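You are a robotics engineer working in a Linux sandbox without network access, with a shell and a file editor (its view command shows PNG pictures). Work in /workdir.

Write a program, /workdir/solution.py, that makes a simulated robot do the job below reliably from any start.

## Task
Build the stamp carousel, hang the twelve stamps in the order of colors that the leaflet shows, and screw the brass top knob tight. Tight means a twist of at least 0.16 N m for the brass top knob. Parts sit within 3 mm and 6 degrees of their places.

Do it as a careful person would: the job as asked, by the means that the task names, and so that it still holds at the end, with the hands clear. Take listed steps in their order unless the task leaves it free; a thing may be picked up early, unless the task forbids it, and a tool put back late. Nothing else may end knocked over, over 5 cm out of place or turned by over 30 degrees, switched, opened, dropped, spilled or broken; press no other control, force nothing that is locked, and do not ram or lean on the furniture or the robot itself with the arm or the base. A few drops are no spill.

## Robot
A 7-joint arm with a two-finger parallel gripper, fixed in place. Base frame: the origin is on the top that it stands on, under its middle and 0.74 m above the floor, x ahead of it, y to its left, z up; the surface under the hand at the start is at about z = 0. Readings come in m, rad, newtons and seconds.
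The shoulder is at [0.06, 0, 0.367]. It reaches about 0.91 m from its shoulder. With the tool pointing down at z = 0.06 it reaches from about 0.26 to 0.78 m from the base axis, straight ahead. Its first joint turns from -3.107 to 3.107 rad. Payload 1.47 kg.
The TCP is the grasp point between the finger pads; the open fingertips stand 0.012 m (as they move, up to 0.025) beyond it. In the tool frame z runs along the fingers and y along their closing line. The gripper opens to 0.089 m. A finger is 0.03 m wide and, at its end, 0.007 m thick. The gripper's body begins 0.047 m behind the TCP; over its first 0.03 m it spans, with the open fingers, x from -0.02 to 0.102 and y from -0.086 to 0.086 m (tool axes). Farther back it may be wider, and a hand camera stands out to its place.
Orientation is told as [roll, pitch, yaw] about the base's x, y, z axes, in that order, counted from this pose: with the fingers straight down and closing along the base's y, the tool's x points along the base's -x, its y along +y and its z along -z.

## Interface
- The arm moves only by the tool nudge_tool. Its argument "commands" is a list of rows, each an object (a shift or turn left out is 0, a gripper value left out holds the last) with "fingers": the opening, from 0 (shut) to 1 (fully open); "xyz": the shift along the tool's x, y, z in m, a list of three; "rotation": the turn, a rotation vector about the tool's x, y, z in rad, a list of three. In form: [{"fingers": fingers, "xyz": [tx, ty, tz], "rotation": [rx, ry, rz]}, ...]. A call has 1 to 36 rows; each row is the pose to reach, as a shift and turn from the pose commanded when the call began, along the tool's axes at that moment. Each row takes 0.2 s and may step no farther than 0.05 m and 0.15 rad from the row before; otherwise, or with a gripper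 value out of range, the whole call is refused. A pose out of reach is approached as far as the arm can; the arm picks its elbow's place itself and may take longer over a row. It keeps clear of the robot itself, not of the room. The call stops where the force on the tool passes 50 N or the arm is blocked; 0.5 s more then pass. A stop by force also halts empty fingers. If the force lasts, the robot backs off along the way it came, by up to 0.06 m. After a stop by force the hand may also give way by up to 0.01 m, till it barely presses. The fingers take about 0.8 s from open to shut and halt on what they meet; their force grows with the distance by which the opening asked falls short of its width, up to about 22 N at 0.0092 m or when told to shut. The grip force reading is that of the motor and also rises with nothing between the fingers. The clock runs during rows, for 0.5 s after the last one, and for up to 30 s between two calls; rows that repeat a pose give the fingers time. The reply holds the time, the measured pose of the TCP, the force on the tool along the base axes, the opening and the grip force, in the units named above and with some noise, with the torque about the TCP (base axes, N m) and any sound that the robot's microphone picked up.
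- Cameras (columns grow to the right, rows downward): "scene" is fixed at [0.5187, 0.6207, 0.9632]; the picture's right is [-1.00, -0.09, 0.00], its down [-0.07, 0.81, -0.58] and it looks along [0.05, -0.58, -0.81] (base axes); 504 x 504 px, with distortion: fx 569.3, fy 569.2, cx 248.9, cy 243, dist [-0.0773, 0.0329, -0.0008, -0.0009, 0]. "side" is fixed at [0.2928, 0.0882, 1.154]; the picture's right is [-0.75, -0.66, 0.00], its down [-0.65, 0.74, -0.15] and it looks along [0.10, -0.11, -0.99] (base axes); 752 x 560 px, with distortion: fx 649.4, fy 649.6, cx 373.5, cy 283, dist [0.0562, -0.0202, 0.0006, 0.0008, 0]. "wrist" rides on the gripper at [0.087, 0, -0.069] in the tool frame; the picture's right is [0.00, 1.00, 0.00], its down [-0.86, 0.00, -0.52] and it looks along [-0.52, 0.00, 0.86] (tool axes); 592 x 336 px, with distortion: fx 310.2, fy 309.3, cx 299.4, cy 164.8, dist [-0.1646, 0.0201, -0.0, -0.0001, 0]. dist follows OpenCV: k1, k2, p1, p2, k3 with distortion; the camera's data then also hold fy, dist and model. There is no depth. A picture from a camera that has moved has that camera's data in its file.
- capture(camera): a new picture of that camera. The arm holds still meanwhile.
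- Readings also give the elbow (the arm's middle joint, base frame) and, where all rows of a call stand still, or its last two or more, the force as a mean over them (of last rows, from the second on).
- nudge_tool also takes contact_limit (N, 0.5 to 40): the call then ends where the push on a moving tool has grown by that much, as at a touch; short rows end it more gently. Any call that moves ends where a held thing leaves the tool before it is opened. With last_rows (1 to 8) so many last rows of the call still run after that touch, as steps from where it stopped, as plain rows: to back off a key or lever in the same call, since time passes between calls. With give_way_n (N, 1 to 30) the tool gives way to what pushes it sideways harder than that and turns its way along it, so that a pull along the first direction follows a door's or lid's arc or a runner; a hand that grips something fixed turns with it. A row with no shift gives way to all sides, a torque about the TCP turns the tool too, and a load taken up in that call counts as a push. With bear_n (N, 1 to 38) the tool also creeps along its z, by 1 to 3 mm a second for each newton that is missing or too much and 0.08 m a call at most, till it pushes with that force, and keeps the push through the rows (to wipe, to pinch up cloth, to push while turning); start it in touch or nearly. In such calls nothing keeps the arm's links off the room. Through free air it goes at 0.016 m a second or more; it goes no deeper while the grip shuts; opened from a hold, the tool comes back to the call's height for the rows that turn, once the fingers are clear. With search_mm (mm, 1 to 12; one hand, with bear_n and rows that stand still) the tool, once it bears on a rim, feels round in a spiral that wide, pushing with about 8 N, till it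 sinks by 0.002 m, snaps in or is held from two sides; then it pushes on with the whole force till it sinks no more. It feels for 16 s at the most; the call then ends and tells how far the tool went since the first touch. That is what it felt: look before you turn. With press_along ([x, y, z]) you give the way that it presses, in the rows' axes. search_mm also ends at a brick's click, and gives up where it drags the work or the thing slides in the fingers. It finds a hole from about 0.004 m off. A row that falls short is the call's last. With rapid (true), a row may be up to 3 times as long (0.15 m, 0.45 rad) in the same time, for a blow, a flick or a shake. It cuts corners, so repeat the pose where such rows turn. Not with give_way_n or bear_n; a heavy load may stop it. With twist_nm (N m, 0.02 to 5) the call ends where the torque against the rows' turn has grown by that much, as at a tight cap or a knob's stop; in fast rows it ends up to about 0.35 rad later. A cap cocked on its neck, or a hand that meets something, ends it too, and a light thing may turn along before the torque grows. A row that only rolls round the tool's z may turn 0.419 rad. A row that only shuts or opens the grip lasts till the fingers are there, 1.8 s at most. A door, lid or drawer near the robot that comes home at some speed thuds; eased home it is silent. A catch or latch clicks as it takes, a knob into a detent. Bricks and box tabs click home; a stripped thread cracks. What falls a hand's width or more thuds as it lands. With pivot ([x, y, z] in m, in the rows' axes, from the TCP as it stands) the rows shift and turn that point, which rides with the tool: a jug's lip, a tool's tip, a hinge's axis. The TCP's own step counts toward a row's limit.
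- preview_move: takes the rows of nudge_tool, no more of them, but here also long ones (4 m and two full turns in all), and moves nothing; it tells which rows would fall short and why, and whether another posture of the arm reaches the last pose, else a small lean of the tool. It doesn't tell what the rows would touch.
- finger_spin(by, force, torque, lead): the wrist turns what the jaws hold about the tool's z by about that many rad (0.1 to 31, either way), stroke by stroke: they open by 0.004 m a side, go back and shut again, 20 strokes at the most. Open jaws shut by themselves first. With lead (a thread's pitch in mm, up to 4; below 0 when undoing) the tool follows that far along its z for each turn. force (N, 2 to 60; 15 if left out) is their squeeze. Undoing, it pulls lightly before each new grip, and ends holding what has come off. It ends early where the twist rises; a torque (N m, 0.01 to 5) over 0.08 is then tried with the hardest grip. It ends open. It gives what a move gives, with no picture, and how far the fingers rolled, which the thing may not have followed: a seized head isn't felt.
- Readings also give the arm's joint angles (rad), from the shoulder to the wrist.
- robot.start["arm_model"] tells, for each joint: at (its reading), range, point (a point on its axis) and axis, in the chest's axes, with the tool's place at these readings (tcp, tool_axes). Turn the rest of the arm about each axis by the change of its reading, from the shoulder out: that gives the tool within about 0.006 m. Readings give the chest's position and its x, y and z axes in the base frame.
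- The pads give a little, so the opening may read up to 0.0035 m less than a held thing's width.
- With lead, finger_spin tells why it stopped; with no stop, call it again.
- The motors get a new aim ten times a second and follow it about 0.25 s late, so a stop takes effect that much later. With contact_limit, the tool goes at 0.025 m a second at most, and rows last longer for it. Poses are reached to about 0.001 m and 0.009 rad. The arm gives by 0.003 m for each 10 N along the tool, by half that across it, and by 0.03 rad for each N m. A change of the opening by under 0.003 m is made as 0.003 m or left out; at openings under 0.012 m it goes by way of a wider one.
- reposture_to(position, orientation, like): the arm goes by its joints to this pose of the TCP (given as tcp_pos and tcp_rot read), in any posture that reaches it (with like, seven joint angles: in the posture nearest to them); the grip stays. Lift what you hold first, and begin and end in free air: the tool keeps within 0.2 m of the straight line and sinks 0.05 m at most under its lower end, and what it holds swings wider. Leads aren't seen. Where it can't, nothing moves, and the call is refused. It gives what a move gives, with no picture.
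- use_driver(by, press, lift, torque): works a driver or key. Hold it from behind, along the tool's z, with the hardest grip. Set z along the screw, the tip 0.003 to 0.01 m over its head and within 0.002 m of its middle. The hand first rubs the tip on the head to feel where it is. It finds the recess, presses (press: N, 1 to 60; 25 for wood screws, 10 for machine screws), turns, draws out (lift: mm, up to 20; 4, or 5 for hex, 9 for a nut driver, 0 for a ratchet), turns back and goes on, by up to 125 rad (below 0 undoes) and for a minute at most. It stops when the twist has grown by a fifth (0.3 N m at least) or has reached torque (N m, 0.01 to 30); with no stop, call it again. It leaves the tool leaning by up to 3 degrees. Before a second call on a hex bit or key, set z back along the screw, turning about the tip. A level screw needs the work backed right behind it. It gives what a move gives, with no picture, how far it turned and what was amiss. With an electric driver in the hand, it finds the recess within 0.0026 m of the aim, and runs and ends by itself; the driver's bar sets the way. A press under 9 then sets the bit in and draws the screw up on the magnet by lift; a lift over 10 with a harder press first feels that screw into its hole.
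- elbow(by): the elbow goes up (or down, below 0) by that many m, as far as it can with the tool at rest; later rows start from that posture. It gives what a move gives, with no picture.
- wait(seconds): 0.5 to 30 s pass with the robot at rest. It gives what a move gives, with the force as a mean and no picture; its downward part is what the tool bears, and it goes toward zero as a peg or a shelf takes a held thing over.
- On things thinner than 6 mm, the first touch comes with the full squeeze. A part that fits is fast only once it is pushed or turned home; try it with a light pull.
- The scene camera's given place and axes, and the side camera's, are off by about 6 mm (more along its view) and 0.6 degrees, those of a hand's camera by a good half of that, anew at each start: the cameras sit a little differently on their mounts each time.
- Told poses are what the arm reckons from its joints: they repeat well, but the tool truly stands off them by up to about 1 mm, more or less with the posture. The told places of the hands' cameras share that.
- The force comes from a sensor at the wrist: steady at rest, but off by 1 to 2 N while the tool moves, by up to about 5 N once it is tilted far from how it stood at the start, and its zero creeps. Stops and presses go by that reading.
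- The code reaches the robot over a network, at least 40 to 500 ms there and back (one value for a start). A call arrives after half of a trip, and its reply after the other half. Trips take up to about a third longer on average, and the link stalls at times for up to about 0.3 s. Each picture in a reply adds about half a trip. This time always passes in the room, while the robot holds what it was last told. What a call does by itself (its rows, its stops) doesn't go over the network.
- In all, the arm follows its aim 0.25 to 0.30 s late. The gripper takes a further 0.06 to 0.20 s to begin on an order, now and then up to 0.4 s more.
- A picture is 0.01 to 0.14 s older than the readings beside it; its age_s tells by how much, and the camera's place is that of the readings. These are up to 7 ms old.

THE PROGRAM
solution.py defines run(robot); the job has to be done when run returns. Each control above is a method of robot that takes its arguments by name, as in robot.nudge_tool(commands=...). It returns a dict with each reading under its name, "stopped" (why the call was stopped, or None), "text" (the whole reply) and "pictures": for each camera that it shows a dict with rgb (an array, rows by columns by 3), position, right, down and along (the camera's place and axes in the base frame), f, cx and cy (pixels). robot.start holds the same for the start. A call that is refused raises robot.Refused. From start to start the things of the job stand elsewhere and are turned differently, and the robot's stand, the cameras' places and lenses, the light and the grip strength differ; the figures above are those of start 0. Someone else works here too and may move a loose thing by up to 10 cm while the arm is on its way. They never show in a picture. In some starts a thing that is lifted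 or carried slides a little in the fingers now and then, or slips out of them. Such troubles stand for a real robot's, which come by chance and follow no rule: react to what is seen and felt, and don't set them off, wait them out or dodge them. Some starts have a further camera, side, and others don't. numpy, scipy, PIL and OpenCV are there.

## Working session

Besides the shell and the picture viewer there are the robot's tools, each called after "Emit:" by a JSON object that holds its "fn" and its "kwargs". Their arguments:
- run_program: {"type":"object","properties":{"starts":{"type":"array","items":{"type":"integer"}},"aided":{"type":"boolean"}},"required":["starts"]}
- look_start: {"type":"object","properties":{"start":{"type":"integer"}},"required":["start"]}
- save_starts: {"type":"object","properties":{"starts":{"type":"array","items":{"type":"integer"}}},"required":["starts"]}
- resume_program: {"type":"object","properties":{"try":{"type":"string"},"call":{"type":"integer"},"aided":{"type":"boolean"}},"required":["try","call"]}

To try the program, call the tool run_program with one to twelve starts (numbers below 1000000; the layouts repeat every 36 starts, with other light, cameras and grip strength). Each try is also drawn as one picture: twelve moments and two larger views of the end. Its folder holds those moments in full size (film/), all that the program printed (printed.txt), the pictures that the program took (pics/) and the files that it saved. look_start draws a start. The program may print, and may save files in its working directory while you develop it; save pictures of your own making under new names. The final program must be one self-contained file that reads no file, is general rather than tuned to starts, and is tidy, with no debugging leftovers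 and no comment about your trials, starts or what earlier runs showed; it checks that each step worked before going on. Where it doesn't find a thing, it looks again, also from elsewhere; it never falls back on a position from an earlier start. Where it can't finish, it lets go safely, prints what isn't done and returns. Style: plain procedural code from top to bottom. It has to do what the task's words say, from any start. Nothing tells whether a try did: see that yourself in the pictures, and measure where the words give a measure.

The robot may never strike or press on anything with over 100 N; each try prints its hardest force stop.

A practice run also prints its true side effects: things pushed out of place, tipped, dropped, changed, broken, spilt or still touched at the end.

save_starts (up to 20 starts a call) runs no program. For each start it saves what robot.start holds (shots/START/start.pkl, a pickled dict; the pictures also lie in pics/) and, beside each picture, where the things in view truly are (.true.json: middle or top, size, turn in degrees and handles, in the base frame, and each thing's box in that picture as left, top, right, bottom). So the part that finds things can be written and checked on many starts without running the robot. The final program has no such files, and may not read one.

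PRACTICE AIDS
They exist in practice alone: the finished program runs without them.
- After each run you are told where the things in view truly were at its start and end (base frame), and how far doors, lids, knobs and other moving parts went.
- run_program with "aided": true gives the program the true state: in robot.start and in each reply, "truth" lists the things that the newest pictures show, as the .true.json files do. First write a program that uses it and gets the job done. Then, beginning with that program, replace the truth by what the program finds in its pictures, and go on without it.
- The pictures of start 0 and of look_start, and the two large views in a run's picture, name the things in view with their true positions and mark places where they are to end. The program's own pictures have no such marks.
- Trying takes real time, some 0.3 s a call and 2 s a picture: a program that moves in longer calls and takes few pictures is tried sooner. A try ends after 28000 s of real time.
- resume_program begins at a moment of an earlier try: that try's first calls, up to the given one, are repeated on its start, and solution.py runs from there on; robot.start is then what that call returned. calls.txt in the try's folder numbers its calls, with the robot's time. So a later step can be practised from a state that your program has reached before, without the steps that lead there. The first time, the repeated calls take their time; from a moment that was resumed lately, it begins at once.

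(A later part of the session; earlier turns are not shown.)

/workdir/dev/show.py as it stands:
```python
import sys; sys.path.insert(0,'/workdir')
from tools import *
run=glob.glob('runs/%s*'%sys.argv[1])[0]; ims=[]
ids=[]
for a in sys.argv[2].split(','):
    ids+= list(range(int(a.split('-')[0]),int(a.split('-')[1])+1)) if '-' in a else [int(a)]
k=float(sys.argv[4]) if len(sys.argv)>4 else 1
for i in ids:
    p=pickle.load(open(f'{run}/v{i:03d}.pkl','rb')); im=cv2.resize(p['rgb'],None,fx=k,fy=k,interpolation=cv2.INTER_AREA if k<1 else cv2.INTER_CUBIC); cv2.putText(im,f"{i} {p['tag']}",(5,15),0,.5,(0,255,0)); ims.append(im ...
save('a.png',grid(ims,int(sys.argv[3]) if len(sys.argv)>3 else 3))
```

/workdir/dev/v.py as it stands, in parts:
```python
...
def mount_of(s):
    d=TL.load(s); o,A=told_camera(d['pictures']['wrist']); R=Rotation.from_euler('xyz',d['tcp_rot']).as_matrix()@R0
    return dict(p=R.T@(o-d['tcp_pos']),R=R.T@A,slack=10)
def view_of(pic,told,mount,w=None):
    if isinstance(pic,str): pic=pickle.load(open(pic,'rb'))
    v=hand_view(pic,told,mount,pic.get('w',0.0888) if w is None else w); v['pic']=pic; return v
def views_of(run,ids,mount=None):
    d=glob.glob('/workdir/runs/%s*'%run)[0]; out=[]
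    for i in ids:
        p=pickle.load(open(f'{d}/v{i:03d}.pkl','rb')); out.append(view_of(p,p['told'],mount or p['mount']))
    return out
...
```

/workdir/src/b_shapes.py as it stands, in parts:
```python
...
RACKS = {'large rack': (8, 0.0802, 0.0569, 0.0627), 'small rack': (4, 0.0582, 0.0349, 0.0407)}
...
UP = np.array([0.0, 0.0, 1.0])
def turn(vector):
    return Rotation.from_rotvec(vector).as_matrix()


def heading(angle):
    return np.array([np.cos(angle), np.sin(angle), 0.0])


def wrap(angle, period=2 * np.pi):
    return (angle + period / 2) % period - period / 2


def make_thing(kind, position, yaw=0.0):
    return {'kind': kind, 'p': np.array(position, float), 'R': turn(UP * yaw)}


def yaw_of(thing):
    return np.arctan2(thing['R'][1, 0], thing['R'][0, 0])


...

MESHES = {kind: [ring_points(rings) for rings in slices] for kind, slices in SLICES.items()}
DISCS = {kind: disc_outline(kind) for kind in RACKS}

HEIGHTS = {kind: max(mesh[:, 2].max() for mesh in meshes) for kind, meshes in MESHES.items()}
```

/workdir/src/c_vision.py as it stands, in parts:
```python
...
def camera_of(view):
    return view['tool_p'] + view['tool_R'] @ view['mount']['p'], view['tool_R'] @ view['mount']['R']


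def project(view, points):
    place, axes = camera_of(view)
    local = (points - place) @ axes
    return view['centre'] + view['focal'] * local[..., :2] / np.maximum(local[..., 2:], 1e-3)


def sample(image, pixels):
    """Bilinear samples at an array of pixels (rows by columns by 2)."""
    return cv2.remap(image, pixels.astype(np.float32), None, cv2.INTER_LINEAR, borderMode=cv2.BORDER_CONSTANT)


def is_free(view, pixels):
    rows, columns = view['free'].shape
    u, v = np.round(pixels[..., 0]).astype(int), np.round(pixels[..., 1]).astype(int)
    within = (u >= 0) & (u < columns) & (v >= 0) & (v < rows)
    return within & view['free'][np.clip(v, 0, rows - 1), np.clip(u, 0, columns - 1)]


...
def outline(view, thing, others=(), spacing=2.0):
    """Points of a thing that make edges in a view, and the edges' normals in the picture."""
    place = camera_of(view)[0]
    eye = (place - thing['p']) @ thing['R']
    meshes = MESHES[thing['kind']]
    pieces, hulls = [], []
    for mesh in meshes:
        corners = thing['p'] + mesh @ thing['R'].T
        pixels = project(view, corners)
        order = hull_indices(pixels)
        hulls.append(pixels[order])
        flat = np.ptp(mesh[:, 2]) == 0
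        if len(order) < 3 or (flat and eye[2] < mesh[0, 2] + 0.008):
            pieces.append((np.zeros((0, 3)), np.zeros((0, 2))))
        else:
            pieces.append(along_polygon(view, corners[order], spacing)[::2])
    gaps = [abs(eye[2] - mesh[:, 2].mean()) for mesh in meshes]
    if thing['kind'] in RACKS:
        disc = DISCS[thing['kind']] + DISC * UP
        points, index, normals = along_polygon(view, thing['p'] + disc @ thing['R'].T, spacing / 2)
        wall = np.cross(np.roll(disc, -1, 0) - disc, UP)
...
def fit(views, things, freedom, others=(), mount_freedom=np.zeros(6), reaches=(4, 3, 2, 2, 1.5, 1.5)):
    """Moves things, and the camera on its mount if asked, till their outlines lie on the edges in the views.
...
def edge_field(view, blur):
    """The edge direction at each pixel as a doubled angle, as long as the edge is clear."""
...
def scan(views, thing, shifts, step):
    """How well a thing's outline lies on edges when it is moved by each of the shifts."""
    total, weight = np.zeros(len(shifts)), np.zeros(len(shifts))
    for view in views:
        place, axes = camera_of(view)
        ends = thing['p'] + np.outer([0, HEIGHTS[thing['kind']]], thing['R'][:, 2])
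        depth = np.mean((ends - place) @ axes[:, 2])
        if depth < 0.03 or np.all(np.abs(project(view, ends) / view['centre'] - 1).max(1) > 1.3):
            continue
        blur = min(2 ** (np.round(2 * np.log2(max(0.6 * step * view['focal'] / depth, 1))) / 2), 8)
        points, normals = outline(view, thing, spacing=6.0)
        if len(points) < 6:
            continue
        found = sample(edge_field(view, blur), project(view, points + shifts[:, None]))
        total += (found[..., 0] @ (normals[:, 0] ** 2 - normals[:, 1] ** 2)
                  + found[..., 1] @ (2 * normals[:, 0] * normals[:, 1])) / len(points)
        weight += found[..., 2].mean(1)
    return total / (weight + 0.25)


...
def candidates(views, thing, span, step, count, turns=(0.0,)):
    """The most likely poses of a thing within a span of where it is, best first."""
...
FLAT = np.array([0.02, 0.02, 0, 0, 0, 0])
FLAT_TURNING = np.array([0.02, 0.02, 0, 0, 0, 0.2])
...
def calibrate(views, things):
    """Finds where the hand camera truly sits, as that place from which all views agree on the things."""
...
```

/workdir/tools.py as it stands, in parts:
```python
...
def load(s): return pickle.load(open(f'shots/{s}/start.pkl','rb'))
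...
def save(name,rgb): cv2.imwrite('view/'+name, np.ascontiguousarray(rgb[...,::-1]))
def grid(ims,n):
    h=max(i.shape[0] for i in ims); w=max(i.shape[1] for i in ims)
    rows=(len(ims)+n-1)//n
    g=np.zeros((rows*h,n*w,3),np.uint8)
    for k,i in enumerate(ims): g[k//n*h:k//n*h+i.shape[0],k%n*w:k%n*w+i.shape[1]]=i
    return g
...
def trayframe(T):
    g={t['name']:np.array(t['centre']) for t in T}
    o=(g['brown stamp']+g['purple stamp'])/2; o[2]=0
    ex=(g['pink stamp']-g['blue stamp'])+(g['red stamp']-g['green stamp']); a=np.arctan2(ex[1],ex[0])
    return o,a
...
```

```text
   [16] picture v006 wrist racks
   [17] nudge5 t37 [0.2416, 0.6526, 0.3304] [0.002, -0.056, 0.159] F [-0.7, 0.3, -0.4] M [-0.04, -0.11, -0.01] w 0.0888 0.2 q [1.14, 0.83, 0.38, 0.87, -0.33, 1.47, -1.87]
   [18] nudge7 t39 [0.2864, 0.4235, 0.3066] [0.005, -0.082, -0.01] F [-0.5, -0.3, -0.2] M [0.04, -0.08, 0.01] w 0.0888 0.1 q [0.71, 0.03, 0.4, 2.08, -0.1, 1.0, -1.96]
   [19] picture v007 wrist stand
   [20] nudge12 t44 [0.3055, 0.448, 0.3069] [-0.005, -0.086, -1.402] F [-0.4, 0.0, -0.4] M [0.0, -0.06, 0.01] w 0.0888 0.0 q [0.78, 0.22, 0.33, 1.83, -0.13, 1.18, -0.57]
   [21] picture v008 wrist stand
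   [22] nudge9 t47 [0.4023, 0.1898, 0.3295] [0.0, -0.021, -2.337] F [-0.7, -0.2, 0.0] M [0.03, -0.11, 0.0] w 0.0888 0.0 q [0.53, -0.24, -0.02, 2.29, -0.01, 1.12, -0.29]
   [23] nudge5 t49 [0.4041, 0.1914, 0.23] [0.002, -0.023, -2.335] F [-0.2, -0.5, 0.0] M [0.07, -0.02, 0.0] w 0.0888 0.1 q [0.52, -0.09, -0.01, 2.44, -0.01, 0.82, -0.29]
   [24] picture v009 wrist stamps
   [25] nudge5 t52 [0.4028, 0.1899, 0.331] [0.002, -0.021, -2.334] F [-0.3, -0.1, 0.0] M [0.01, -0.05, 0.0] w 0.0888 0.1 q [0.51, -0.24, -0.0, 2.28, -0.01, 1.12, -0.29]
   [26] nudge11 t55 [0.3358, 0.2122, 0.3287] [-0.003, -0.028, -1.112] F [-0.1, -0.4, -0.4] M [0.07, -0.02, 0.0] w 0.0888 0.0 q [0.72, -0.41, -0.04, 2.43, -0.05, 1.13, -1.33]
   [27] nudge4 t57 [0.3361, 0.2117, 0.2565] [-0.005, -0.028, -1.115] F [-0.2, -0.3, 0.1] M [0.04, -0.04, 0.0] w 0.0888 0.1 q [0.72, -0.31, -0.05, 2.57, -0.05, 0.89, -1.32]
   [28] picture v010 wrist stamps
   [29] nudge4 t59 [0.3364, 0.212, 0.3307] [-0.003, -0.028, -1.114] F [-0.1, 0.0, -0.4] M [0.0, -0.01, -0.01] w 0.0888 0.0 q [0.71, -0.41, -0.04, 2.43, -0.04, 1.13, -1.33]
   [30] nudge7 t62 [0.4596, 0.0018, 0.3293] [0.004, -0.436, -0.7] F [-1.5, -0.3, -1.2] M [-0.01, -0.26, 0.08] w 0.0888 0.0 q [0.47, -0.46, -0.31, 2.55, -0.64, 0.84, -1.87]
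   [31] nudge6 t68 [0.4594, 0.0028, 0.1785] [0.002, -0.438, -0.7] F [-1.5, -0.4, -0.9] M [0.01, -0.24, 0.09] w 0.0888 0.1 q [0.35, -0.06, -0.32, 2.67, -1.03, 0.35, -1.47]
   [32] picture v011 wrist leaflet
   [33] nudge7 t72 [0.4585, 0.0022, 0.3309] [0.003, -0.438, -0.7] F [-1.6, -0.2, -1.0] M [-0.02, -0.26, 0.08] w 0.0888 0.1 q [0.45, -0.46, -0.29, 2.55, -0.63, 0.84, -1.88]

start 20: the program ran to its end; ended at 66 s after 34 calls; force stops 0; side effects: none; picture: runs/011_start20/film.png
truly, at the start (base frame, m): carousel stand middle [0.482, 0.055, 0.115], turned -129.0 degrees; long sleeve middle [0.238, -0.026, 0.029], turned -135.0 degrees; large stamp rack middle [0.725, 0.293, 0.014], turned -126.0 degrees; red stamp middle [0.232, -0.208, 0.032], turned -135.0 degrees; orange stamp middle [0.32, -0.208, 0.032], turned -135.0 degrees; yellow stamp middle [0.276, -0.076, 0.032], turned -135.0 degrees; green stamp middle [0.363, -0.076, 0.032], turned -135.0 degrees; teal stamp middle [0.188, -0.164, 0.032], turned -135.0 degrees; blue stamp middle [0.407, -0.12, 0.032], turned -135.0 degrees; purple stamp middle [0.276, -0.164, 0.032], turned -135.0 degrees; pink stamp middle [0.276, -0.252, 0.032], turned -135.0 degrees; long sleeve middle [0.182, -0.083, 0.029], turned -135.0 degrees; small stamp rack middle [0.542, 0.248, 0.014], turned -126.0 degrees; black stamp middle [0.363, -0.164, 0.032], turned -135.0 degrees; white stamp middle [0.232, -0.12, 0.032], turned -135.0 degrees; brown stamp middle [0.32, -0.12, 0.032], turned -135.0 degrees
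truly, at the end (base frame, m): carousel stand middle [0.482, 0.055, 0.115], turned -129.0 degrees; long sleeve middle [0.238, -0.026, 0.029], turned -135.0 degrees; large stamp rack middle [0.725, 0.293, 0.014], turned -126.0 degrees; red stamp middle [0.232, -0.208, 0.032], turned -135.0 degrees; orange stamp middle [0.32, -0.208, 0.032], turned -135.0 degrees; yellow stamp middle [0.276, -0.076, 0.032], turned -135.0 degrees; green stamp middle [0.363, -0.076, 0.032], turned -135.0 degrees; teal stamp middle [0.188, -0.164, 0.032], turned -135.0 degrees; blue stamp middle [0.407, -0.12, 0.032], turned -135.0 degrees; purple stamp middle [0.276, -0.164, 0.032], turned -135.0 degrees; pink stamp middle [0.276, -0.252, 0.032], turned -135.0 degrees; long sleeve middle [0.182, -0.083, 0.029], turned -135.0 degrees; small stamp rack middle [0.542, 0.248, 0.014], turned -126.0 degrees; black stamp middle [0.363, -0.164, 0.032], turned -135.0 degrees; white stamp middle [0.232, -0.12, 0.032], turned -135.0 degrees; brown stamp middle [0.32, -0.12, 0.032], turned -135.0 degrees
] M [0.0, -0.01, 0.0] w 0.0887 0.1 q [-0.21, 0.71, 1.13, 1.44, -0.7, 1.39, -1.59]
   [16] nudge5 t36 [0.5721, 0.3115, 0.2353] [0.002, -0.056, -0.605] F [-0.2, 0.0, 0.0] M [0.0, -0.03, 0.0] w 0.0887 0.1 q [-0.22, 0.8, 1.06, 1.59, -0.8, 1.2, -1.52]
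   [17] picture v006 wrist racks
   [18] nudge5 t38 [0.5723, 0.3125, 0.3308] [0.002, -0.056, -0.604] F [-0.1, 0.0, 0.0] M [0.0, -0.02, -0.01] w 0.0887 0.0 q [-0.21, 0.72, 1.15, 1.43, -0.71, 1.4, -1.58]
   [19] nudge8 t40 [0.4636, 0.0806, 0.3062] [0.004, -0.08, -0.893] F [-0.2, 0.2, -0.2] M [-0.03, -0.03, 0.0] w 0.0887 0.0 q [-1.61, 0.55, 1.99, 2.28, -0.64, 1.16, -1.53]
   [20] picture v007 wrist stand
   [21] nudge12 t43 [0.4928, 0.0826, 0.3067] [-0.003, -0.084, -2.292] F [-0.2, 0.1, 0.0] M [-0.02, -0.03, 0.01] w 0.0887 0.1 q [-1.57, 0.09, 1.81, 2.11, -0.15, 1.13, -0.54]
   [22] picture v008 wrist stand
   [23] nudge9 t46 [0.346, -0.1627, 0.3298] [0.004, -0.017, 2.914] F [-0.2, 0.2, -0.3] M [-0.03, -0.02, 0.0] w 0.0887 0.1 q [-2.59, 0.78, 2.28, 2.44, -0.58, 1.34, 0.25]
   [24] nudge5 t47 [0.3466, -0.1628, 0.2295] [0.003, -0.021, 2.918] F [0.0, 0.2, 0.0] M [-0.02, -0.01, 0.0] w 0.0887 0.1 q [-2.53, 0.67, 2.04, 2.62, -0.71, 1.02, 0.27]
   [25] picture v009 wrist stamps
   [26] nudge5 t49 [0.3471, -0.1627, 0.3305] [0.004, -0.017, 2.918] F [-0.3, 0.1, -0.3] M [-0.01, -0.05, -0.01] w 0.0887 0.1 q [-2.58, 0.78, 2.28, 2.44, -0.58, 1.34, 0.25]
   [27] nudge11 t52 [0.3315, -0.0957, 0.3297] [-0.005, -0.021, -2.143] F [-0.1, 0.1, 0.1] M [-0.01, -0.02, 0.0] w 0.0887 0.0 q [-2.34, 1.05, 2.31, 2.53, -0.7, 1.52, -0.63]
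   [28] nudge4 t53 [0.3298, -0.0954, 0.256] [-0.007, -0.021, -2.145] F [-0.2, 0.2, -0.1] M [-0.02, -0.04, 0.0] w 0.0887 0.1 q [-2.35, 1.03, 2.14, 2.68, -0.85, 1.34, -0.6]
   [29] picture v010 wrist stamps
   [30] nudge4 t55 [0.3318, -0.095, 0.3304] [-0.005, -0.021, -2.145] F [-0.3, 0.1, -0.2] M [-0.01, -0.05, -0.01] w 0.0887 0.1 q [-2.34, 1.05, 2.31, 2.53, -0.7, 1.52, -0.63]
   [31] nudge8 t57 [0.2557, -0.3249, 0.3294] [0.0, -0.436, -1.48] F [-0.1, 0.2, -0.3] M [-0.04, -0.01, 0.0] w 0.0887 0.1 q [-2.65, 1.34, 2.19, 2.57, -1.36, 1.66, -1.68]
   [32] nudge6 t64 [0.2561, -0.3253, 0.1801] [-0.002, -0.438, -1.482] F [-0.2, 0.2, -0.1] M [-0.03, -0.03, 0.02] w 0.0887 0.0 q [-2.69, 1.36, 1.71, 2.74, -1.8, 1.44, -1.55]
   [33] picture v011 wrist leaflet
   [34] nudge6 t66 [0.2562, -0.3232, 0.3307] [-0.002, -0.438, -1.48] F [-0.1, 0.3, -0.4] M [-0.06, -0.02, 0.01] w 0.0887 0.0 q [-2.66, 1.33, 2.2, 2.57, -1.35, 1.64, -1.68]

start 34: the program ran to its end; ended at 62 s after 33 calls; force stops 0; side effects: none; picture: runs/011_start34/film.png
truly, at the start (base frame, m): carousel stand middle [0.574, 0.07, 0.115], turned -136.0 degrees; long sleeve middle [0.344, 0.009, 0.029], turned -135.0 degrees; large stamp rack middle [0.821, 0.288, 0.014], turned -139.0 degrees; red stamp middle [0.338, -0.173, 0.032], turned -135.0 degrees; orange stamp middle [0.426, -0.173, 0.032], turned -135.0 degrees; yellow stamp middle [0.382, -0.041, 0.032], turned -135.0 degrees; green stamp middle [0.47, -0.041, 0.032], turned -135.0 degrees; teal stamp middle [0.294, -0.129, 0.032], turned -135.0 degrees; blue stamp middle [0.513, -0.085, 0.032], turned -135.0 degrees; purple stamp middle [0.382, -0.129, 0.032], turned -135.0 degrees; pink stamp middle [0.382, -0.216, 0.032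], turned -135.0 degrees; long sleeve middle [0.288, -0.047, 0.029], turned -135.0 degrees; small stamp rack middle [0.633, 0.286, 0.014], turned -139.0 degrees; black stamp middle [0.47, -0.129, 0.032], turned -135.0 degrees; white stamp middle [0.338, -0.085, 0.032], turned -135.0 degrees; brown stamp middle [0.426, -0.085, 0.032], turned -135.0 degrees
truly, at the end (base frame, m): carousel stand middle [0.574, 0.07, 0.115], turned -136.0 degrees; long sleeve middle [0.344, 0.009, 0.029], turned -135.0 degrees; large stamp rack middle [0.821, 0.288, 0.014], turned -139.0 degrees; red stamp middle [0.338, -0.173, 0.032], turned -135.0 degrees; orange stamp middle [0.426, -0.173, 0.032], turned -135.0 degrees; yellow stamp middle [0.382, -0.041, 0.032], turned -135.0 degrees; green stamp middle [0.47, -0.041, 0.032], turned -135.0 degrees; teal stamp middle [0.294, -0.129, 0.032], turned -135.0 degrees; blue stamp middle [0.513, -0.085, 0.032], turned -135.0 degrees; purple stamp middle [0.382, -0.129, 0.032], turned -135.0 degrees; pink stamp middle [0.382, -0.216, 0.032], turned -135.0 degrees; long sleeve middle [0.288, -0.047, 0.029], turned -135.0 degrees; small stamp rack middle [0.633, 0.286, 0.014], turned -139.0 degrees; black stamp middle [0.47, -0.129, 0.032], turned -135.0 degrees; white stamp middle [0.338, -0.085, 0.032], turned -135.0 degrees; brown stamp middle [0.426, -0.085, 0.032], turned -135.0 degrees
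4] F [0.3, -0.5, 0.1] M [0.05, 0.04, -0.01] w 0.0887 0.0 q [0.4, 0.96, 0.33, 0.62, -0.33, 1.56, -1.9]
   [15] nudge5 t30 [0.668, 0.3318, 0.235] [0.007, -0.059, -0.644] F [0.1, 0.0, 0.2] M [0.0, 0.03, 0.0] w 0.0887 0.1 q [0.34, 0.91, 0.34, 1.0, -0.34, 1.25, -1.84]
   [16] picture v006 wrist racks
   [17] nudge5 t31 [0.6686, 0.3325, 0.3305] [0.009, -0.059, -0.644] F [0.3, -0.1, -0.2] M [0.02, 0.04, 0.0] w 0.0887 0.0 q [0.4, 0.95, 0.33, 0.64, -0.32, 1.55, -1.9]
   [18] nudge8 t34 [0.5597, 0.098, 0.3071] [0.0, -0.082, -0.89] F [0.4, -0.1, 0.2] M [0.01, 0.07, 0.0] w 0.0887 0.1 q [-0.03, 0.13, 0.26, 1.96, -0.12, 1.03, -1.96]
   [19] picture v007 wrist stand
   [20] nudge12 t37 [0.5907, 0.0965, 0.3073] [-0.003, -0.082, -2.293] F [0.0, -0.2, 0.0] M [0.02, 0.0, 0.0] w 0.0887 0.0 q [0.08, 0.3, 0.13, 1.7, -0.09, 1.21, -0.6]
   [21] picture v008 wrist stand
   [22] nudge8 t41 [0.4543, -0.1171, 0.3306] [0.005, -0.023, -3.119] F [0.3, 0.1, -0.1] M [-0.02, 0.05, 0.0] w 0.0887 0.1 q [-0.17, -0.18, -0.1, 2.22, -0.04, 1.12, -0.28]
   [23] nudge5 t42 [0.4539, -0.1169, 0.2294] [0.005, -0.024, -3.119] F [0.2, -0.2, -0.1] M [0.03, 0.03, -0.01] w 0.0887 0.1 q [-0.17, -0.04, -0.11, 2.38, -0.02, 0.82, -0.29]
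   [24] picture v009 wrist stamps
   [25] nudge5 t45 [0.4528, -0.1169, 0.3293] [0.005, -0.024, -3.119] F [0.2, -0.1, 0.0] M [0.02, 0.04, 0.0] w 0.0887 0.1 q [-0.17, -0.18, -0.11, 2.22, -0.04, 1.12, -0.28]
   [26] nudge11 t48 [0.4246, -0.055, 0.3305] [0.004, -0.025, -1.902] F [0.3, -0.2, 0.0] M [0.04, 0.04, -0.01] w 0.0887 0.0 q [0.02, -0.34, -0.14, 2.37, -0.08, 1.11, -1.32]
   [27] nudge4 t49 [0.4239, -0.0544, 0.2558] [-0.002, -0.024, -1.904] F [0.1, 0.1, 0.0] M [-0.01, 0.01, 0.0] w 0.0887 0.0 q [0.02, -0.24, -0.16, 2.51, -0.08, 0.88, -1.32]
   [28] picture v010 wrist stamps
   [29] nudge4 t51 [0.4242, -0.0547, 0.3298] [0.0, -0.024, -1.904] F [0.2, 0.1, -0.2] M [-0.01, 0.03, -0.01] w 0.0887 0.0 q [0.02, -0.34, -0.14, 2.37, -0.08, 1.12, -1.31]
   [30] nudge7 t53 [0.3637, -0.2895, 0.3306] [0.0, -0.44, -1.484] F [0.8, -0.4, 0.0] M [0.07, 0.11, -0.05] w 0.0887 0.1 q [-0.22, -0.38, -0.38, 2.48, -0.66, 0.84, -1.85]
   [31] nudge7 t60 [0.3637, -0.2891, 0.1797] [-0.002, -0.44, -1.484] F [1.0, -0.3, 0.1] M [0.05, 0.12, -0.05] w 0.0887 0.1 q [-0.3, 0.0, -0.43, 2.6, -0.97, 0.36, -1.49]
   [32] picture v011 wrist leaflet
   [33] nudge7 t62 [0.3641, -0.2889, 0.3301] [0.0, -0.44, -1.484] F [0.5, -0.3, 0.1] M [0.05, 0.06, -0.02] w 0.0887 0.0 q [-0.22, -0.38, -0.38, 2.48, -0.66, 0.84, -1.84]
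```

```bash
cd /workdir && python dev/show.py 011_start13 1-11 3
```

```text
(no output)
```

View /workdir/view/a.png

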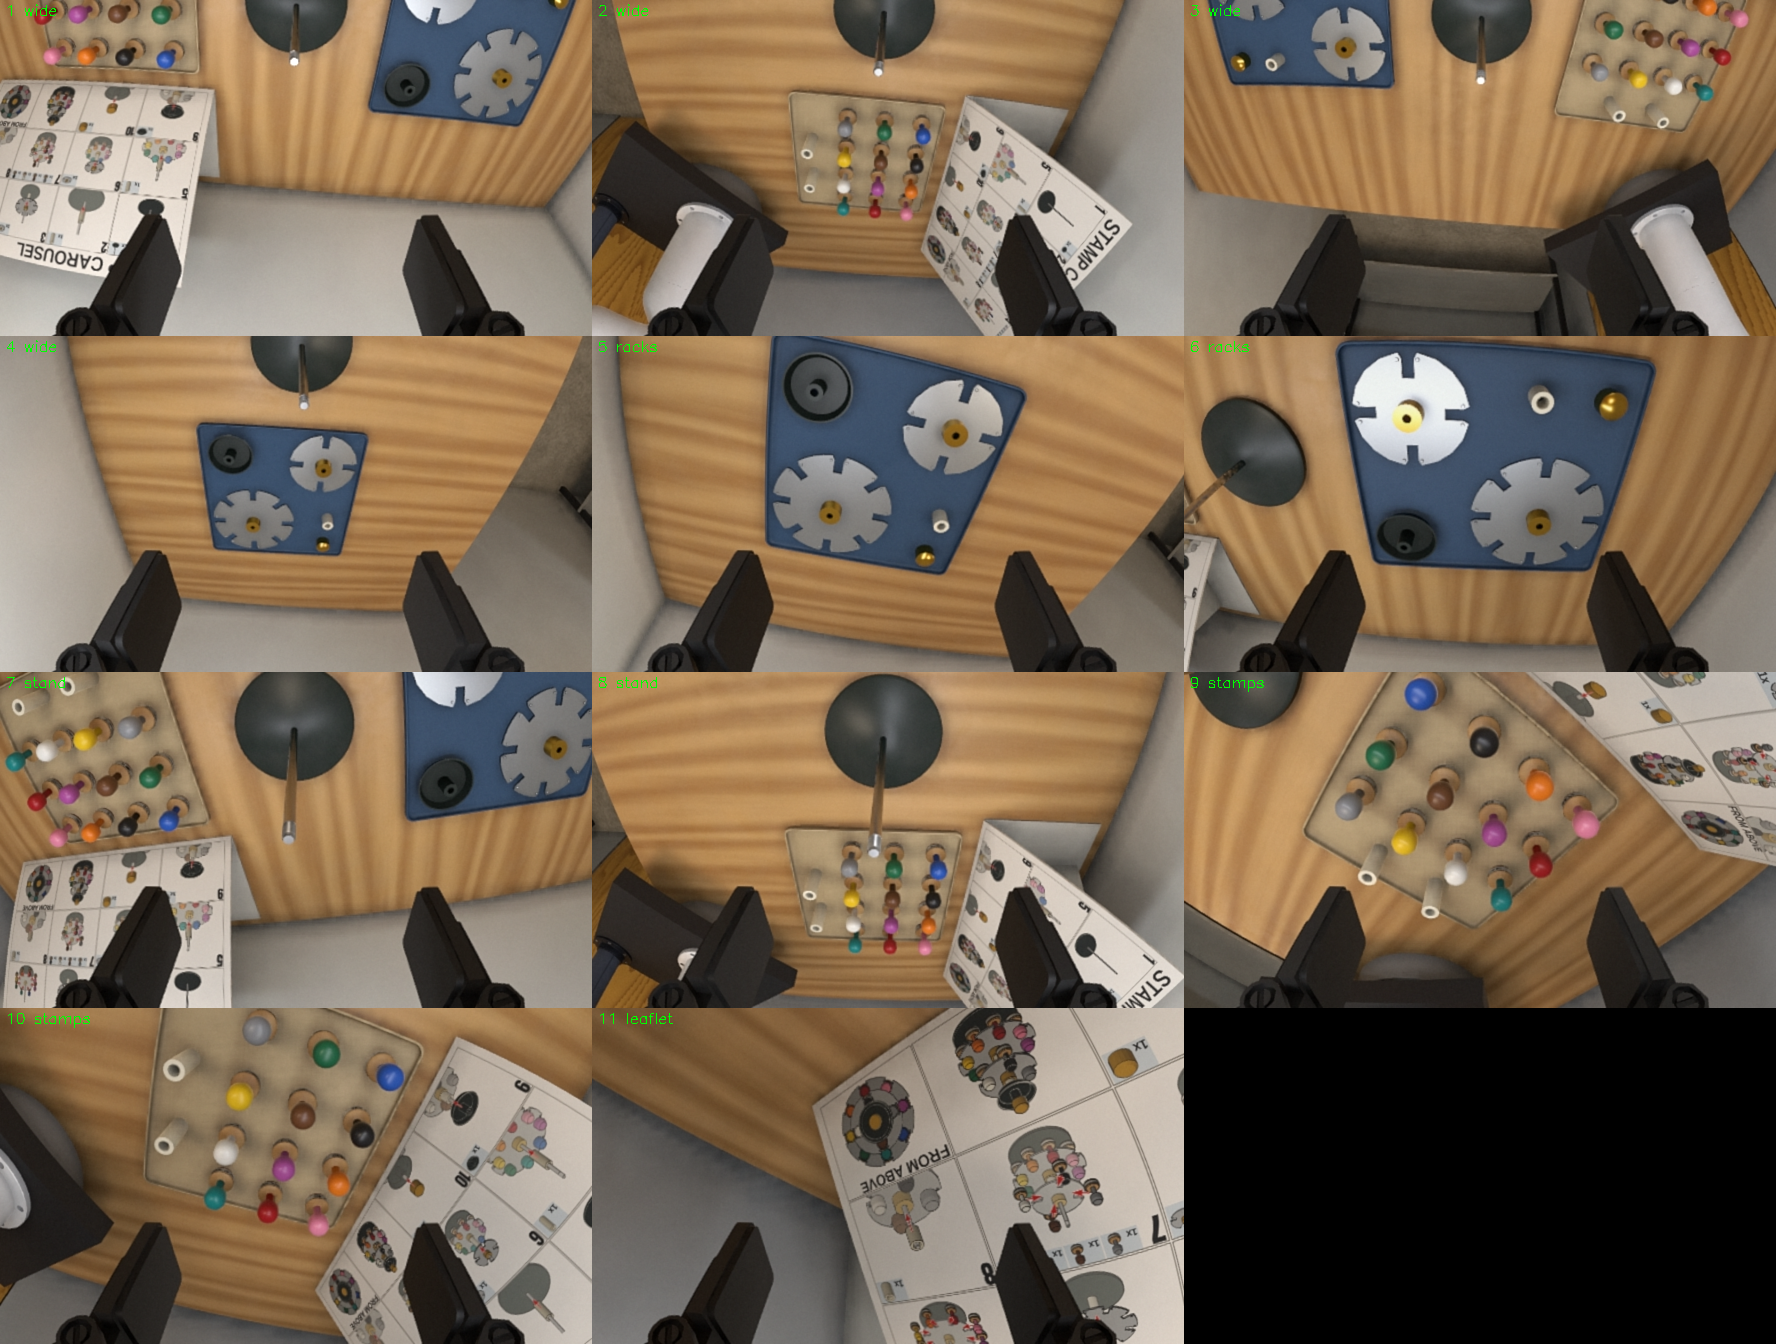

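```bash
cd /workdir && cat >> dev/v.py <<'E'
KIND={'carousel stand':'stand','large stamp rack':'large rack','small stamp rack':'small rack'}
def truth_of(views):
    out=[]
    for v in views:
        for t in v['pic'].get('truth') or []:
            if not any(o['name']==t['name'] and np.allclose(o['centre'],t['centre'],atol=3e-3) for o in out): out.append(t)
    return out
def nearest_true(T,p):
    d=[np.linalg.norm((np.array(t['centre'])-p)[:2]) for t in T]; k=int(np.argmin(d)); return T[k]['name'],d[k]
SET=[0,1,2,4,5,8,11,12,13,18,20,34]
E
cat > dev/t6.py <<'E'
exec(open('/workdir/dev/v.py').read())
import time
for s in SET[:int(sys.argv[1])]:
    m=dict(mount_of(s)) if s<38 else None
    vs=views_of('011_start%d/'%s,range(1,12),m) if 0 else None
    p=pickle.load(open(f'runs/011_start{s}/v001.pkl','rb')); m=dict(p['mount'])
    vs=[view_of(f'runs/011_start{s}/v{i:03d}.pkl',p['told'],m) for i in range(1,12)]
    T=truth_of(vs); 
    if s==0: print([t['name'] for t in T])
    wide=vs[:4]; t0=time.time()
    st=candidates(wide,make_thing('stand',vs[0]['tool_p']*[1,1,0]),0.15,0.005,1)[0]
    calibrate(wide,[st]); print(s,'stand %.2f %.4f'%(st['match'],nearest_true(T,st['p'])[1]),m['p']-p['told']['p'])
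    for kind,n in (('large rack',2),('small rack',2),('dish',2),('stamp',15),('long sleeve',5),('short sleeve',3),('knob',3)):
        turns=np.arange(0,2*np.pi/RACKS[kind][0],0.13) if kind in RACKS else (0.,)
        cs=candidates(wide,make_thing(kind,st['p']+[0,0,.004]),0.5,0.006 if kind in RACKS else .004,n,turns)
        for t in cs: fit(wide,[t],FLAT_TURNING if kind in RACKS else FLAT)
        print('  ',kind,' '.join('%s:%.2f/%.2f'%(nearest_true(T,t['p'])[0][:3] if nearest_true(T,t['p'])[1]<.01 else '-',t['score'],t['match']) for t in cs),'%.1fs'%(time.time()-t0))
E
python dev/t6.py 4
```

```text
['carousel stand', 'long sleeve', 'large stamp rack', 'red stamp', 'orange stamp', 'yellow stamp', 'green stamp', 'teal stamp', 'blue stamp', 'purple stamp', 'pink stamp', 'long sleeve', 'small stamp rack', 'black stamp', 'white stamp', 'brown stamp']
0 stand 0.89 0.0017 [-0.0034  0.0008  0.0035]
   large rack lar:0.55/0.91 -:0.27/0.33 3.5s
   small rack sma:0.47/0.93 -:0.31/0.15 8.2s
   dish -:0.56/0.59 -:0.33/0.37 8.9s
   stamp gre:0.68/0.90 blu:0.67/0.88 bla:0.61/0.91 pur:0.55/0.80 bro:0.54/0.80 yel:0.54/0.78 tea:0.53/0.78 ora:0.52/0.78 whi:0.50/0.74 red:0.50/0.79 pin:0.49/0.69 -:0.44/0.70 lon:0.32/0.31 sma:0.31/0.41 lon:0.29/0.31 9.5s
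   long sleeve lon:0.56/0.84 gre:0.54/0.58 blu:0.53/0.57 lon:0.52/0.86 yel:0.52/0.54 9.9s
   short sleeve sma:0.49/0.49 -:0.47/0.90 lar:0.43/0.58 10.2s
   knob sma:0.64/0.77 -:0.62/0.88 lar:0.61/0.75 10.5s
1 stand 0.91 0.0013 [-0.0001 -0.0031  0.0009]
   large rack lar:0.44/0.93 -:0.25/0.27 2.6s
   small rack sma:0.67/0.94 -:0.27/0.15 6.4s
   dish -:0.46/0.67 -:0.30/0.30 7.2s
   stamp gre:0.61/0.90 ora:0.58/0.85 yel:0.57/0.88 bla:0.57/0.90 -:0.54/0.81 blu:0.54/0.90 pin:0.47/0.75 whi:0.46/0.74 tea:0.46/0.82 pur:0.45/0.83 red:0.43/0.80 bro:0.40/0.85 sma:0.34/0.46 lar:0.23/0.37 -:0.22/0.29 7.8s
   long sleeve blu:0.49/0.58 gre:0.48/0.56 ora:0.47/0.48 lon:0.46/0.85 yel:0.44/0.57 8.2s
   short sleeve -:0.59/0.95 sma:0.43/0.47 lar:0.39/0.47 8.6s
   knob lar:0.66/0.83 sma:0.66/0.89 -:0.61/0.94 8.9s
2 stand 0.87 0.0016 [ 0.0016  0.0024 -0.003 ]
   large rack lar:0.56/0.88 -:0.22/0.27 3.0s
   small rack sma:0.62/0.93 -:0.29/0.20 7.1s
   dish -:0.51/0.55 -:0.33/0.28 7.8s
   stamp bla:0.65/0.91 yel:0.61/0.81 gre:0.58/0.89 ora:0.57/0.83 blu:0.56/0.88 pur:0.51/0.75 pin:0.50/0.73 tea:0.50/0.77 whi:0.49/0.78 red:0.49/0.75 lon:0.35/0.29 lon:0.34/0.26 lar:0.27/0.37 sma:0.26/0.43 -:0.25/0.38 8.4s
   long sleeve yel:0.53/0.52 blu:0.49/0.61 lon:0.49/0.84 -:0.48/0.52 bla:0.48/0.62 8.7s
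   short sleeve -:0.57/0.88 sma:0.50/0.45 lar:0.40/0.42 9.1s
   knob sma:0.63/0.73 -:0.62/0.83 lar:0.59/0.73 9.4s
4 stand 0.89 0.0023 [-0.0021  0.0013  0.0014]
   large rack lar:0.60/0.90 -:0.23/0.29 2.7s
   small rack sma:0.67/0.92 -:0.28/0.22 6.5s
   dish -:0.53/0.64 -:0.30/0.33 7.3s
   stamp gre:0.67/0.88 bro:0.58/0.84 tea:0.54/0.79 whi:0.51/0.80 blu:0.51/0.89 yel:0.50/0.87 pur:0.49/0.79 pin:0.48/0.68 ora:0.47/0.78 bla:0.47/0.88 red:0.46/0.80 -:0.39/0.78 sma:0.30/0.44 lar:0.25/0.39 -:0.24/0.18 8.0s
   long sleeve gre:0.52/0.54 lon:0.51/0.82 pur:0.50/0.51 -:0.49/0.53 blu:0.47/0.60 8.4s
   short sleeve -:0.51/0.92 sma:0.46/0.49 lar:0.39/0.46 8.8s
   knob sma:0.68/0.75 -:0.64/0.90 lar:0.61/0.75 9.1s
```

```bash
cd /workdir && cat >> dev/v.py <<'E'
def survey_set(s,run='011'):
    p=pickle.load(open(f'runs/{run}_start{s}/v001.pkl','rb')); m=dict(p['mount'])
    vs=[view_of(f'runs/{run}_start{s}/v{i:03d}.pkl',p['told'],m) for i in range(1,12)]
    return vs,truth_of(vs),m
def true_things(T):
    out=[]
    for t in T:
        k=KIND.get(t['name'],'stamp' if t['name'].endswith('stamp') else t['name']); c=t['centre']
        out.append(dict(make_thing(k,[c[0],c[1],0 if k=='stand' else .004]),name=t['name']))
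    return out
E
cat > dev/t7.py <<'E'
exec(open('/workdir/dev/v.py').read())
from scipy.optimize import minimize
cal={}
ims=[]
for s in SET:
    vs,T,m=survey_set(s); th=[t for t in true_things(T) if t['kind'] not in RACKS]
    calibrate(vs[:10],th); cal[s]=m
    o,a=TL.trayframe(T)
    def frame(x):
        R=turn(UP*x[2])@turn([x[3],0,0]); return np.array([x[0],x[1],0]),R
    def score(x,blur,W=.42,H=.297):
        p,R=frame(x); W,H=x[4],x[5]; tot=0
        c=np.array([[-W/2,0,0],[W/2,0,0],[W/2,H,0],[-W/2,H,0]])@R.T+p
        for v in vs:
            for i in range(4):
                P=c[i]+np.linspace(.02,.98,40)[:,None]*(c[(i+1)%4]-c[i]); pl,ax=camera_of(v); ok=(P-pl)@ax[:,2]>.05
                if ok.sum()<2: continue
                px=project(v,P[ok]); d=px[-1]-px[0]; d/=np.linalg.norm(d); n=np.array([d[1],-d[0]])
                f=sample(edge_field(v,blur),px[None])[0]; tot+=(f[:,0]*(n[0]**2-n[1]**2)+f[:,1]*2*n[0]*n[1]).sum()
        return -tot
    best=None
    for dx in (-.02,0,.02,.04):
      for dy in (.09,.10,.11):
        for da in (-.06,0,.06):
            x=np.r_[(o+dx*heading(a)+dy*heading(a+np.pi/2))[:2],a+da,np.radians(58),.42,.31]; sc=score(x,8.)
            if best is None or sc<best[0]: best=(sc,x)
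    x=best[1]
    for blur in (8.,4.,2.,1.):
        r=minimize(score,x,args=(blur,),method='Nelder-Mead',options=dict(initial_simplex=np.vstack([x,x+np.diag([.002,.002,.008,.01,.003,.003])*blur/2]),maxfev=350)); x=r.x
    print(s,(turn(-UP*a)@(np.r_[x[:2],0]-o))[:2],np.degrees([wrap(x[2]-a),x[3]]),x[4:],r.fun)
    cal[s]=(m,x)
    if s in(13,1):
        p,R=frame(x); u,w=np.meshgrid(np.arange(-.22,.22,.0005),np.arange(.32,-.01,-.0005)); P=p+u[...,None]*R[:,0]+w[...,None]*R[:,1]
        acc=np.zeros(u.shape+(3,)); best=np.zeros(u.shape)
        for v in vs:
            pl,ax=camera_of(v); d=(P-pl)@ax[:,2]; px=project(v,P); q=is_free(v,px)*(d>.05)*np.abs((P-pl)@R[:,2])/np.maximum(d,.05)**3
            im=sample(v['rgb'],px); acc[q>best]=im[q>best]; best=np.maximum(best,q)
        ims.append(acc.astype(np.uint8))
pickle.dump(cal,open('dev/cal11.pkl','wb'))
TL.save('a.png',TL.grid(ims,2))
E
time python dev/t7.py
```

```text
0 [0.0346 0.1285] [ 2.3118 60.1521] [0.4219 0.3039] -456.3545609085461
1 [0.0152 0.1177] [ 0.0678 60.3528] [0.4221 0.3039] -464.90594548374804
2 [0.0309 0.1164] [-0.0751 60.3611] [0.4225 0.305 ] -405.04906391784994
4 [0.0022 0.1199] [-1.0156 60.4706] [0.4226 0.304 ] -491.2682521850251
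5 [0.0322 0.1176] [-0.2049 60.1392] [0.4215 0.3038] -457.89478425631586
8 [0.028  0.1234] [ 0.5239 60.2933] [0.4228 0.3039] -444.6370781730016
11 [0.0315 0.1144] [-0.1728 60.1976] [0.4221 0.2966] -459.80037751067096
12 [0.0327 0.1288] [-0.4907 60.6301] [0.4229 0.3033] -462.90433452134306
13 [0.0625 0.127 ] [-0.1171 60.6668] [0.4236 0.3251] -427.4611918671225
18 [0.0193 0.1219] [-1.2021 60.7184] [0.4233 0.2968] -425.6342842802286
20 [0.0443 0.1195] [ 0.5706 60.4386] [0.423  0.3037] -452.0079277981036
34 [0.0333 0.1157] [-0.0104 60.4375] [0.4236 0.3039] -493.8893270468263
real	1m17.885s
user	1m17.904s
sys	0m0.426s
```

View /workdir/view/a.png

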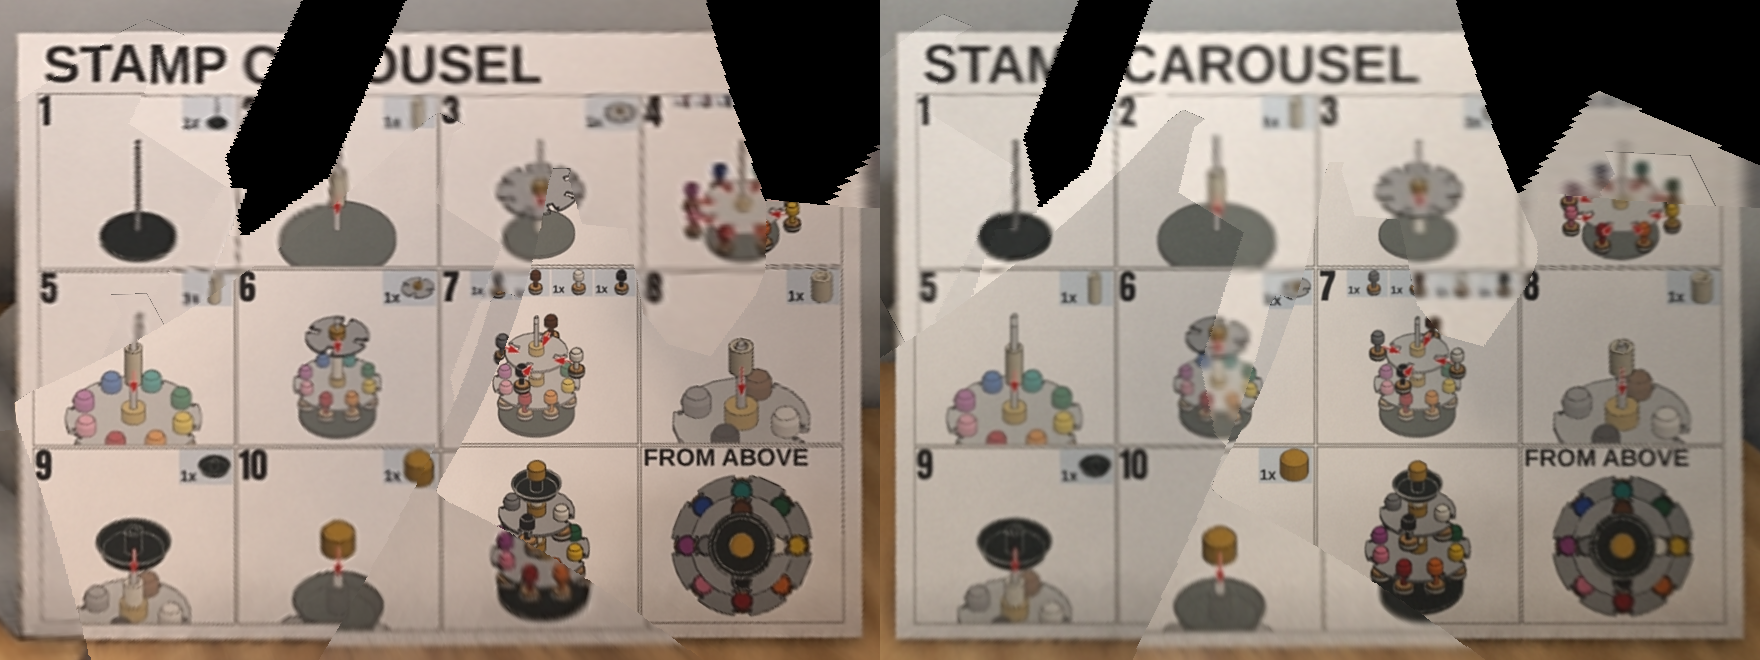

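```bash
cd /workdir && python - <<'E'
s=open('src/b_shapes.py').read()
s=s.replace("DISCS = {kind","MESHES['leaflet'] = [np.array([(x, y, 0) for x in (-0.211, 0.211) for y in (0, 0.304)]) @ SHEET_LEAN.T]\nDISCS = {kind")
s=s.replace("MESHES = {kind: [ring","SHEET_LEAN = turn([1.053, 0, 0])\nMESHES = {kind: [ring")
open('src/b_shapes.py','w').write(s)
s=open('src/c_vision.py').read()
s=s.replace('''    place = camera_of(view)[0]
    eye = (place - thing['p']) @ thing['R']''','''    place, axes = camera_of(view)
    eye = (place - thing['p']) @ thing['R']''')
s=s.replace("if len(order) < 3 or (flat and eye[2] < mesh[0, 2] + 0.008):","if len(order) < 3 or (flat and eye[2] < mesh[0, 2] + 0.008) or ((corners - place) @ axes[:, 2]).min() < 0.02:")
s=s.replace('''        ends = thing['p'] + np.outer([0, HEIGHTS[thing['kind']]], thing['R'][:, 2])
        depth = np.mean((ends - place) @ axes[:, 2])
        if depth < 0.03 or np.all(np.abs(project(view, ends) / view['centre'] - 1).max(1) > 1.3):
            continue''','''        ends = thing['p'] + np.outer([0, HEIGHTS[thing['kind']]], thing['R'][:, 2])
        depth = np.mean((ends - place) @ axes[:, 2])
        if depth < 0.03 or np.all(np.abs(project(view, ends) / view['centre'] - 1).max(1) > 1.3 + 12 * step / depth):
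            continue''')
open('src/c_vision.py','w').write(s)
E
cat > dev/t8.py <<'E'
exec(open('/workdir/dev/v.py').read())
import time
cal=pickle.load(open('dev/cal11.pkl','rb'))
for s in SET:
    vs,T,m=survey_set(s); x=cal[s][1]; t0=time.time()
    use=vs[:4]
    c=vs[0]['tool_p']*[1,1,0]; a=np.arctan2(c[1],c[0])
    cs=candidates(use,make_thing('leaflet',c,a-np.pi/2),0.5,0.016,5,np.arange(-2.0,2.0,0.07))
    out=[]
    for t in cs:
        fit(use,[t],FLAT_TURNING,reaches=(12,8,6,4,3,2))
        out.append('%.2f/%.2f(%.0f,%.0f)'%(t['score'],t['match'],1000*np.linalg.norm(t['p'][:2]-x[:2]),np.degrees(wrap(yaw_of(t)-x[2]))))
    print(s,*out,'%.1fs'%(time.time()-t0),np.degrees(wrap(x[2]-a+np.pi/2)))
E
python dev/t8.py
```

```text
0 0.44/0.55(447,-1) 0.43/0.45(1,-1) 0.41/0.55(447,-1) 0.40/0.40(448,2) 0.39/0.60(438,89) 3.2s -43.382101233762334
1 0.52/0.64(3,0) 0.44/0.52(445,-0) 0.42/0.52(445,-0) 0.36/0.21(961,168) 0.36/0.21(949,168) 3.0s -51.81349786778134
2 0.50/0.84(2,0) 0.38/0.51(441,-0) 0.35/0.13(698,128) 0.33/0.46(490,-0) 0.33/0.33(823,92) 2.9s -42.90224966541834
4 0.47/0.72(3,-0) 0.45/0.43(587,2) 0.44/0.41(585,2) 0.37/0.43(592,2) 0.36/0.46(459,1) 2.9s -48.388459254575295
5 0.48/0.64(4,-0) 0.46/0.47(449,0) 0.45/0.65(4,-0) 0.40/0.48(448,0) 0.36/0.47(449,0) 3.4s -47.57458742701866
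8 0.45/0.39(5,-2) 0.42/0.53(458,-1) 0.39/0.36(4,-2) 0.38/0.54(458,-1) 0.38/0.57(842,-1) 3.4s -46.84934307545584
11 0.50/0.65(4,-1) 0.45/0.58(442,-0) 0.40/0.58(442,-0) 0.39/0.44(442,0) 0.39/0.58(442,-0) 3.2s -46.00667225726246
12 0.45/0.72(7,0) 0.39/0.44(450,1) 0.38/0.72(7,0) 0.38/0.72(7,0) 0.36/0.44(408,1) 3.2s -53.71120952862301
13 0.43/0.79(5,-0) 0.42/0.66(827,0) 0.41/0.58(359,90) 0.41/0.66(831,-0) 0.38/0.58(359,90) 3.2s -50.73624050997509
18 0.48/0.62(4,-0) 0.37/0.50(456,1) 0.37/0.68(14,0) 0.35/0.50(456,1) 0.35/0.35(643,96) 2.8s -54.94319114425781
20 0.43/0.53(366,89) 0.42/0.62(817,-1) 0.39/0.62(821,-1) 0.38/0.63(10,0) 0.38/0.51(442,-1) 2.8s -51.82391188791197
34 0.50/0.58(8,1) 0.44/0.58(795,0) 0.42/0.54(369,90) 0.40/0.52(448,0) 0.39/0.39(454,-2) 2.7s -52.915944732398856
```

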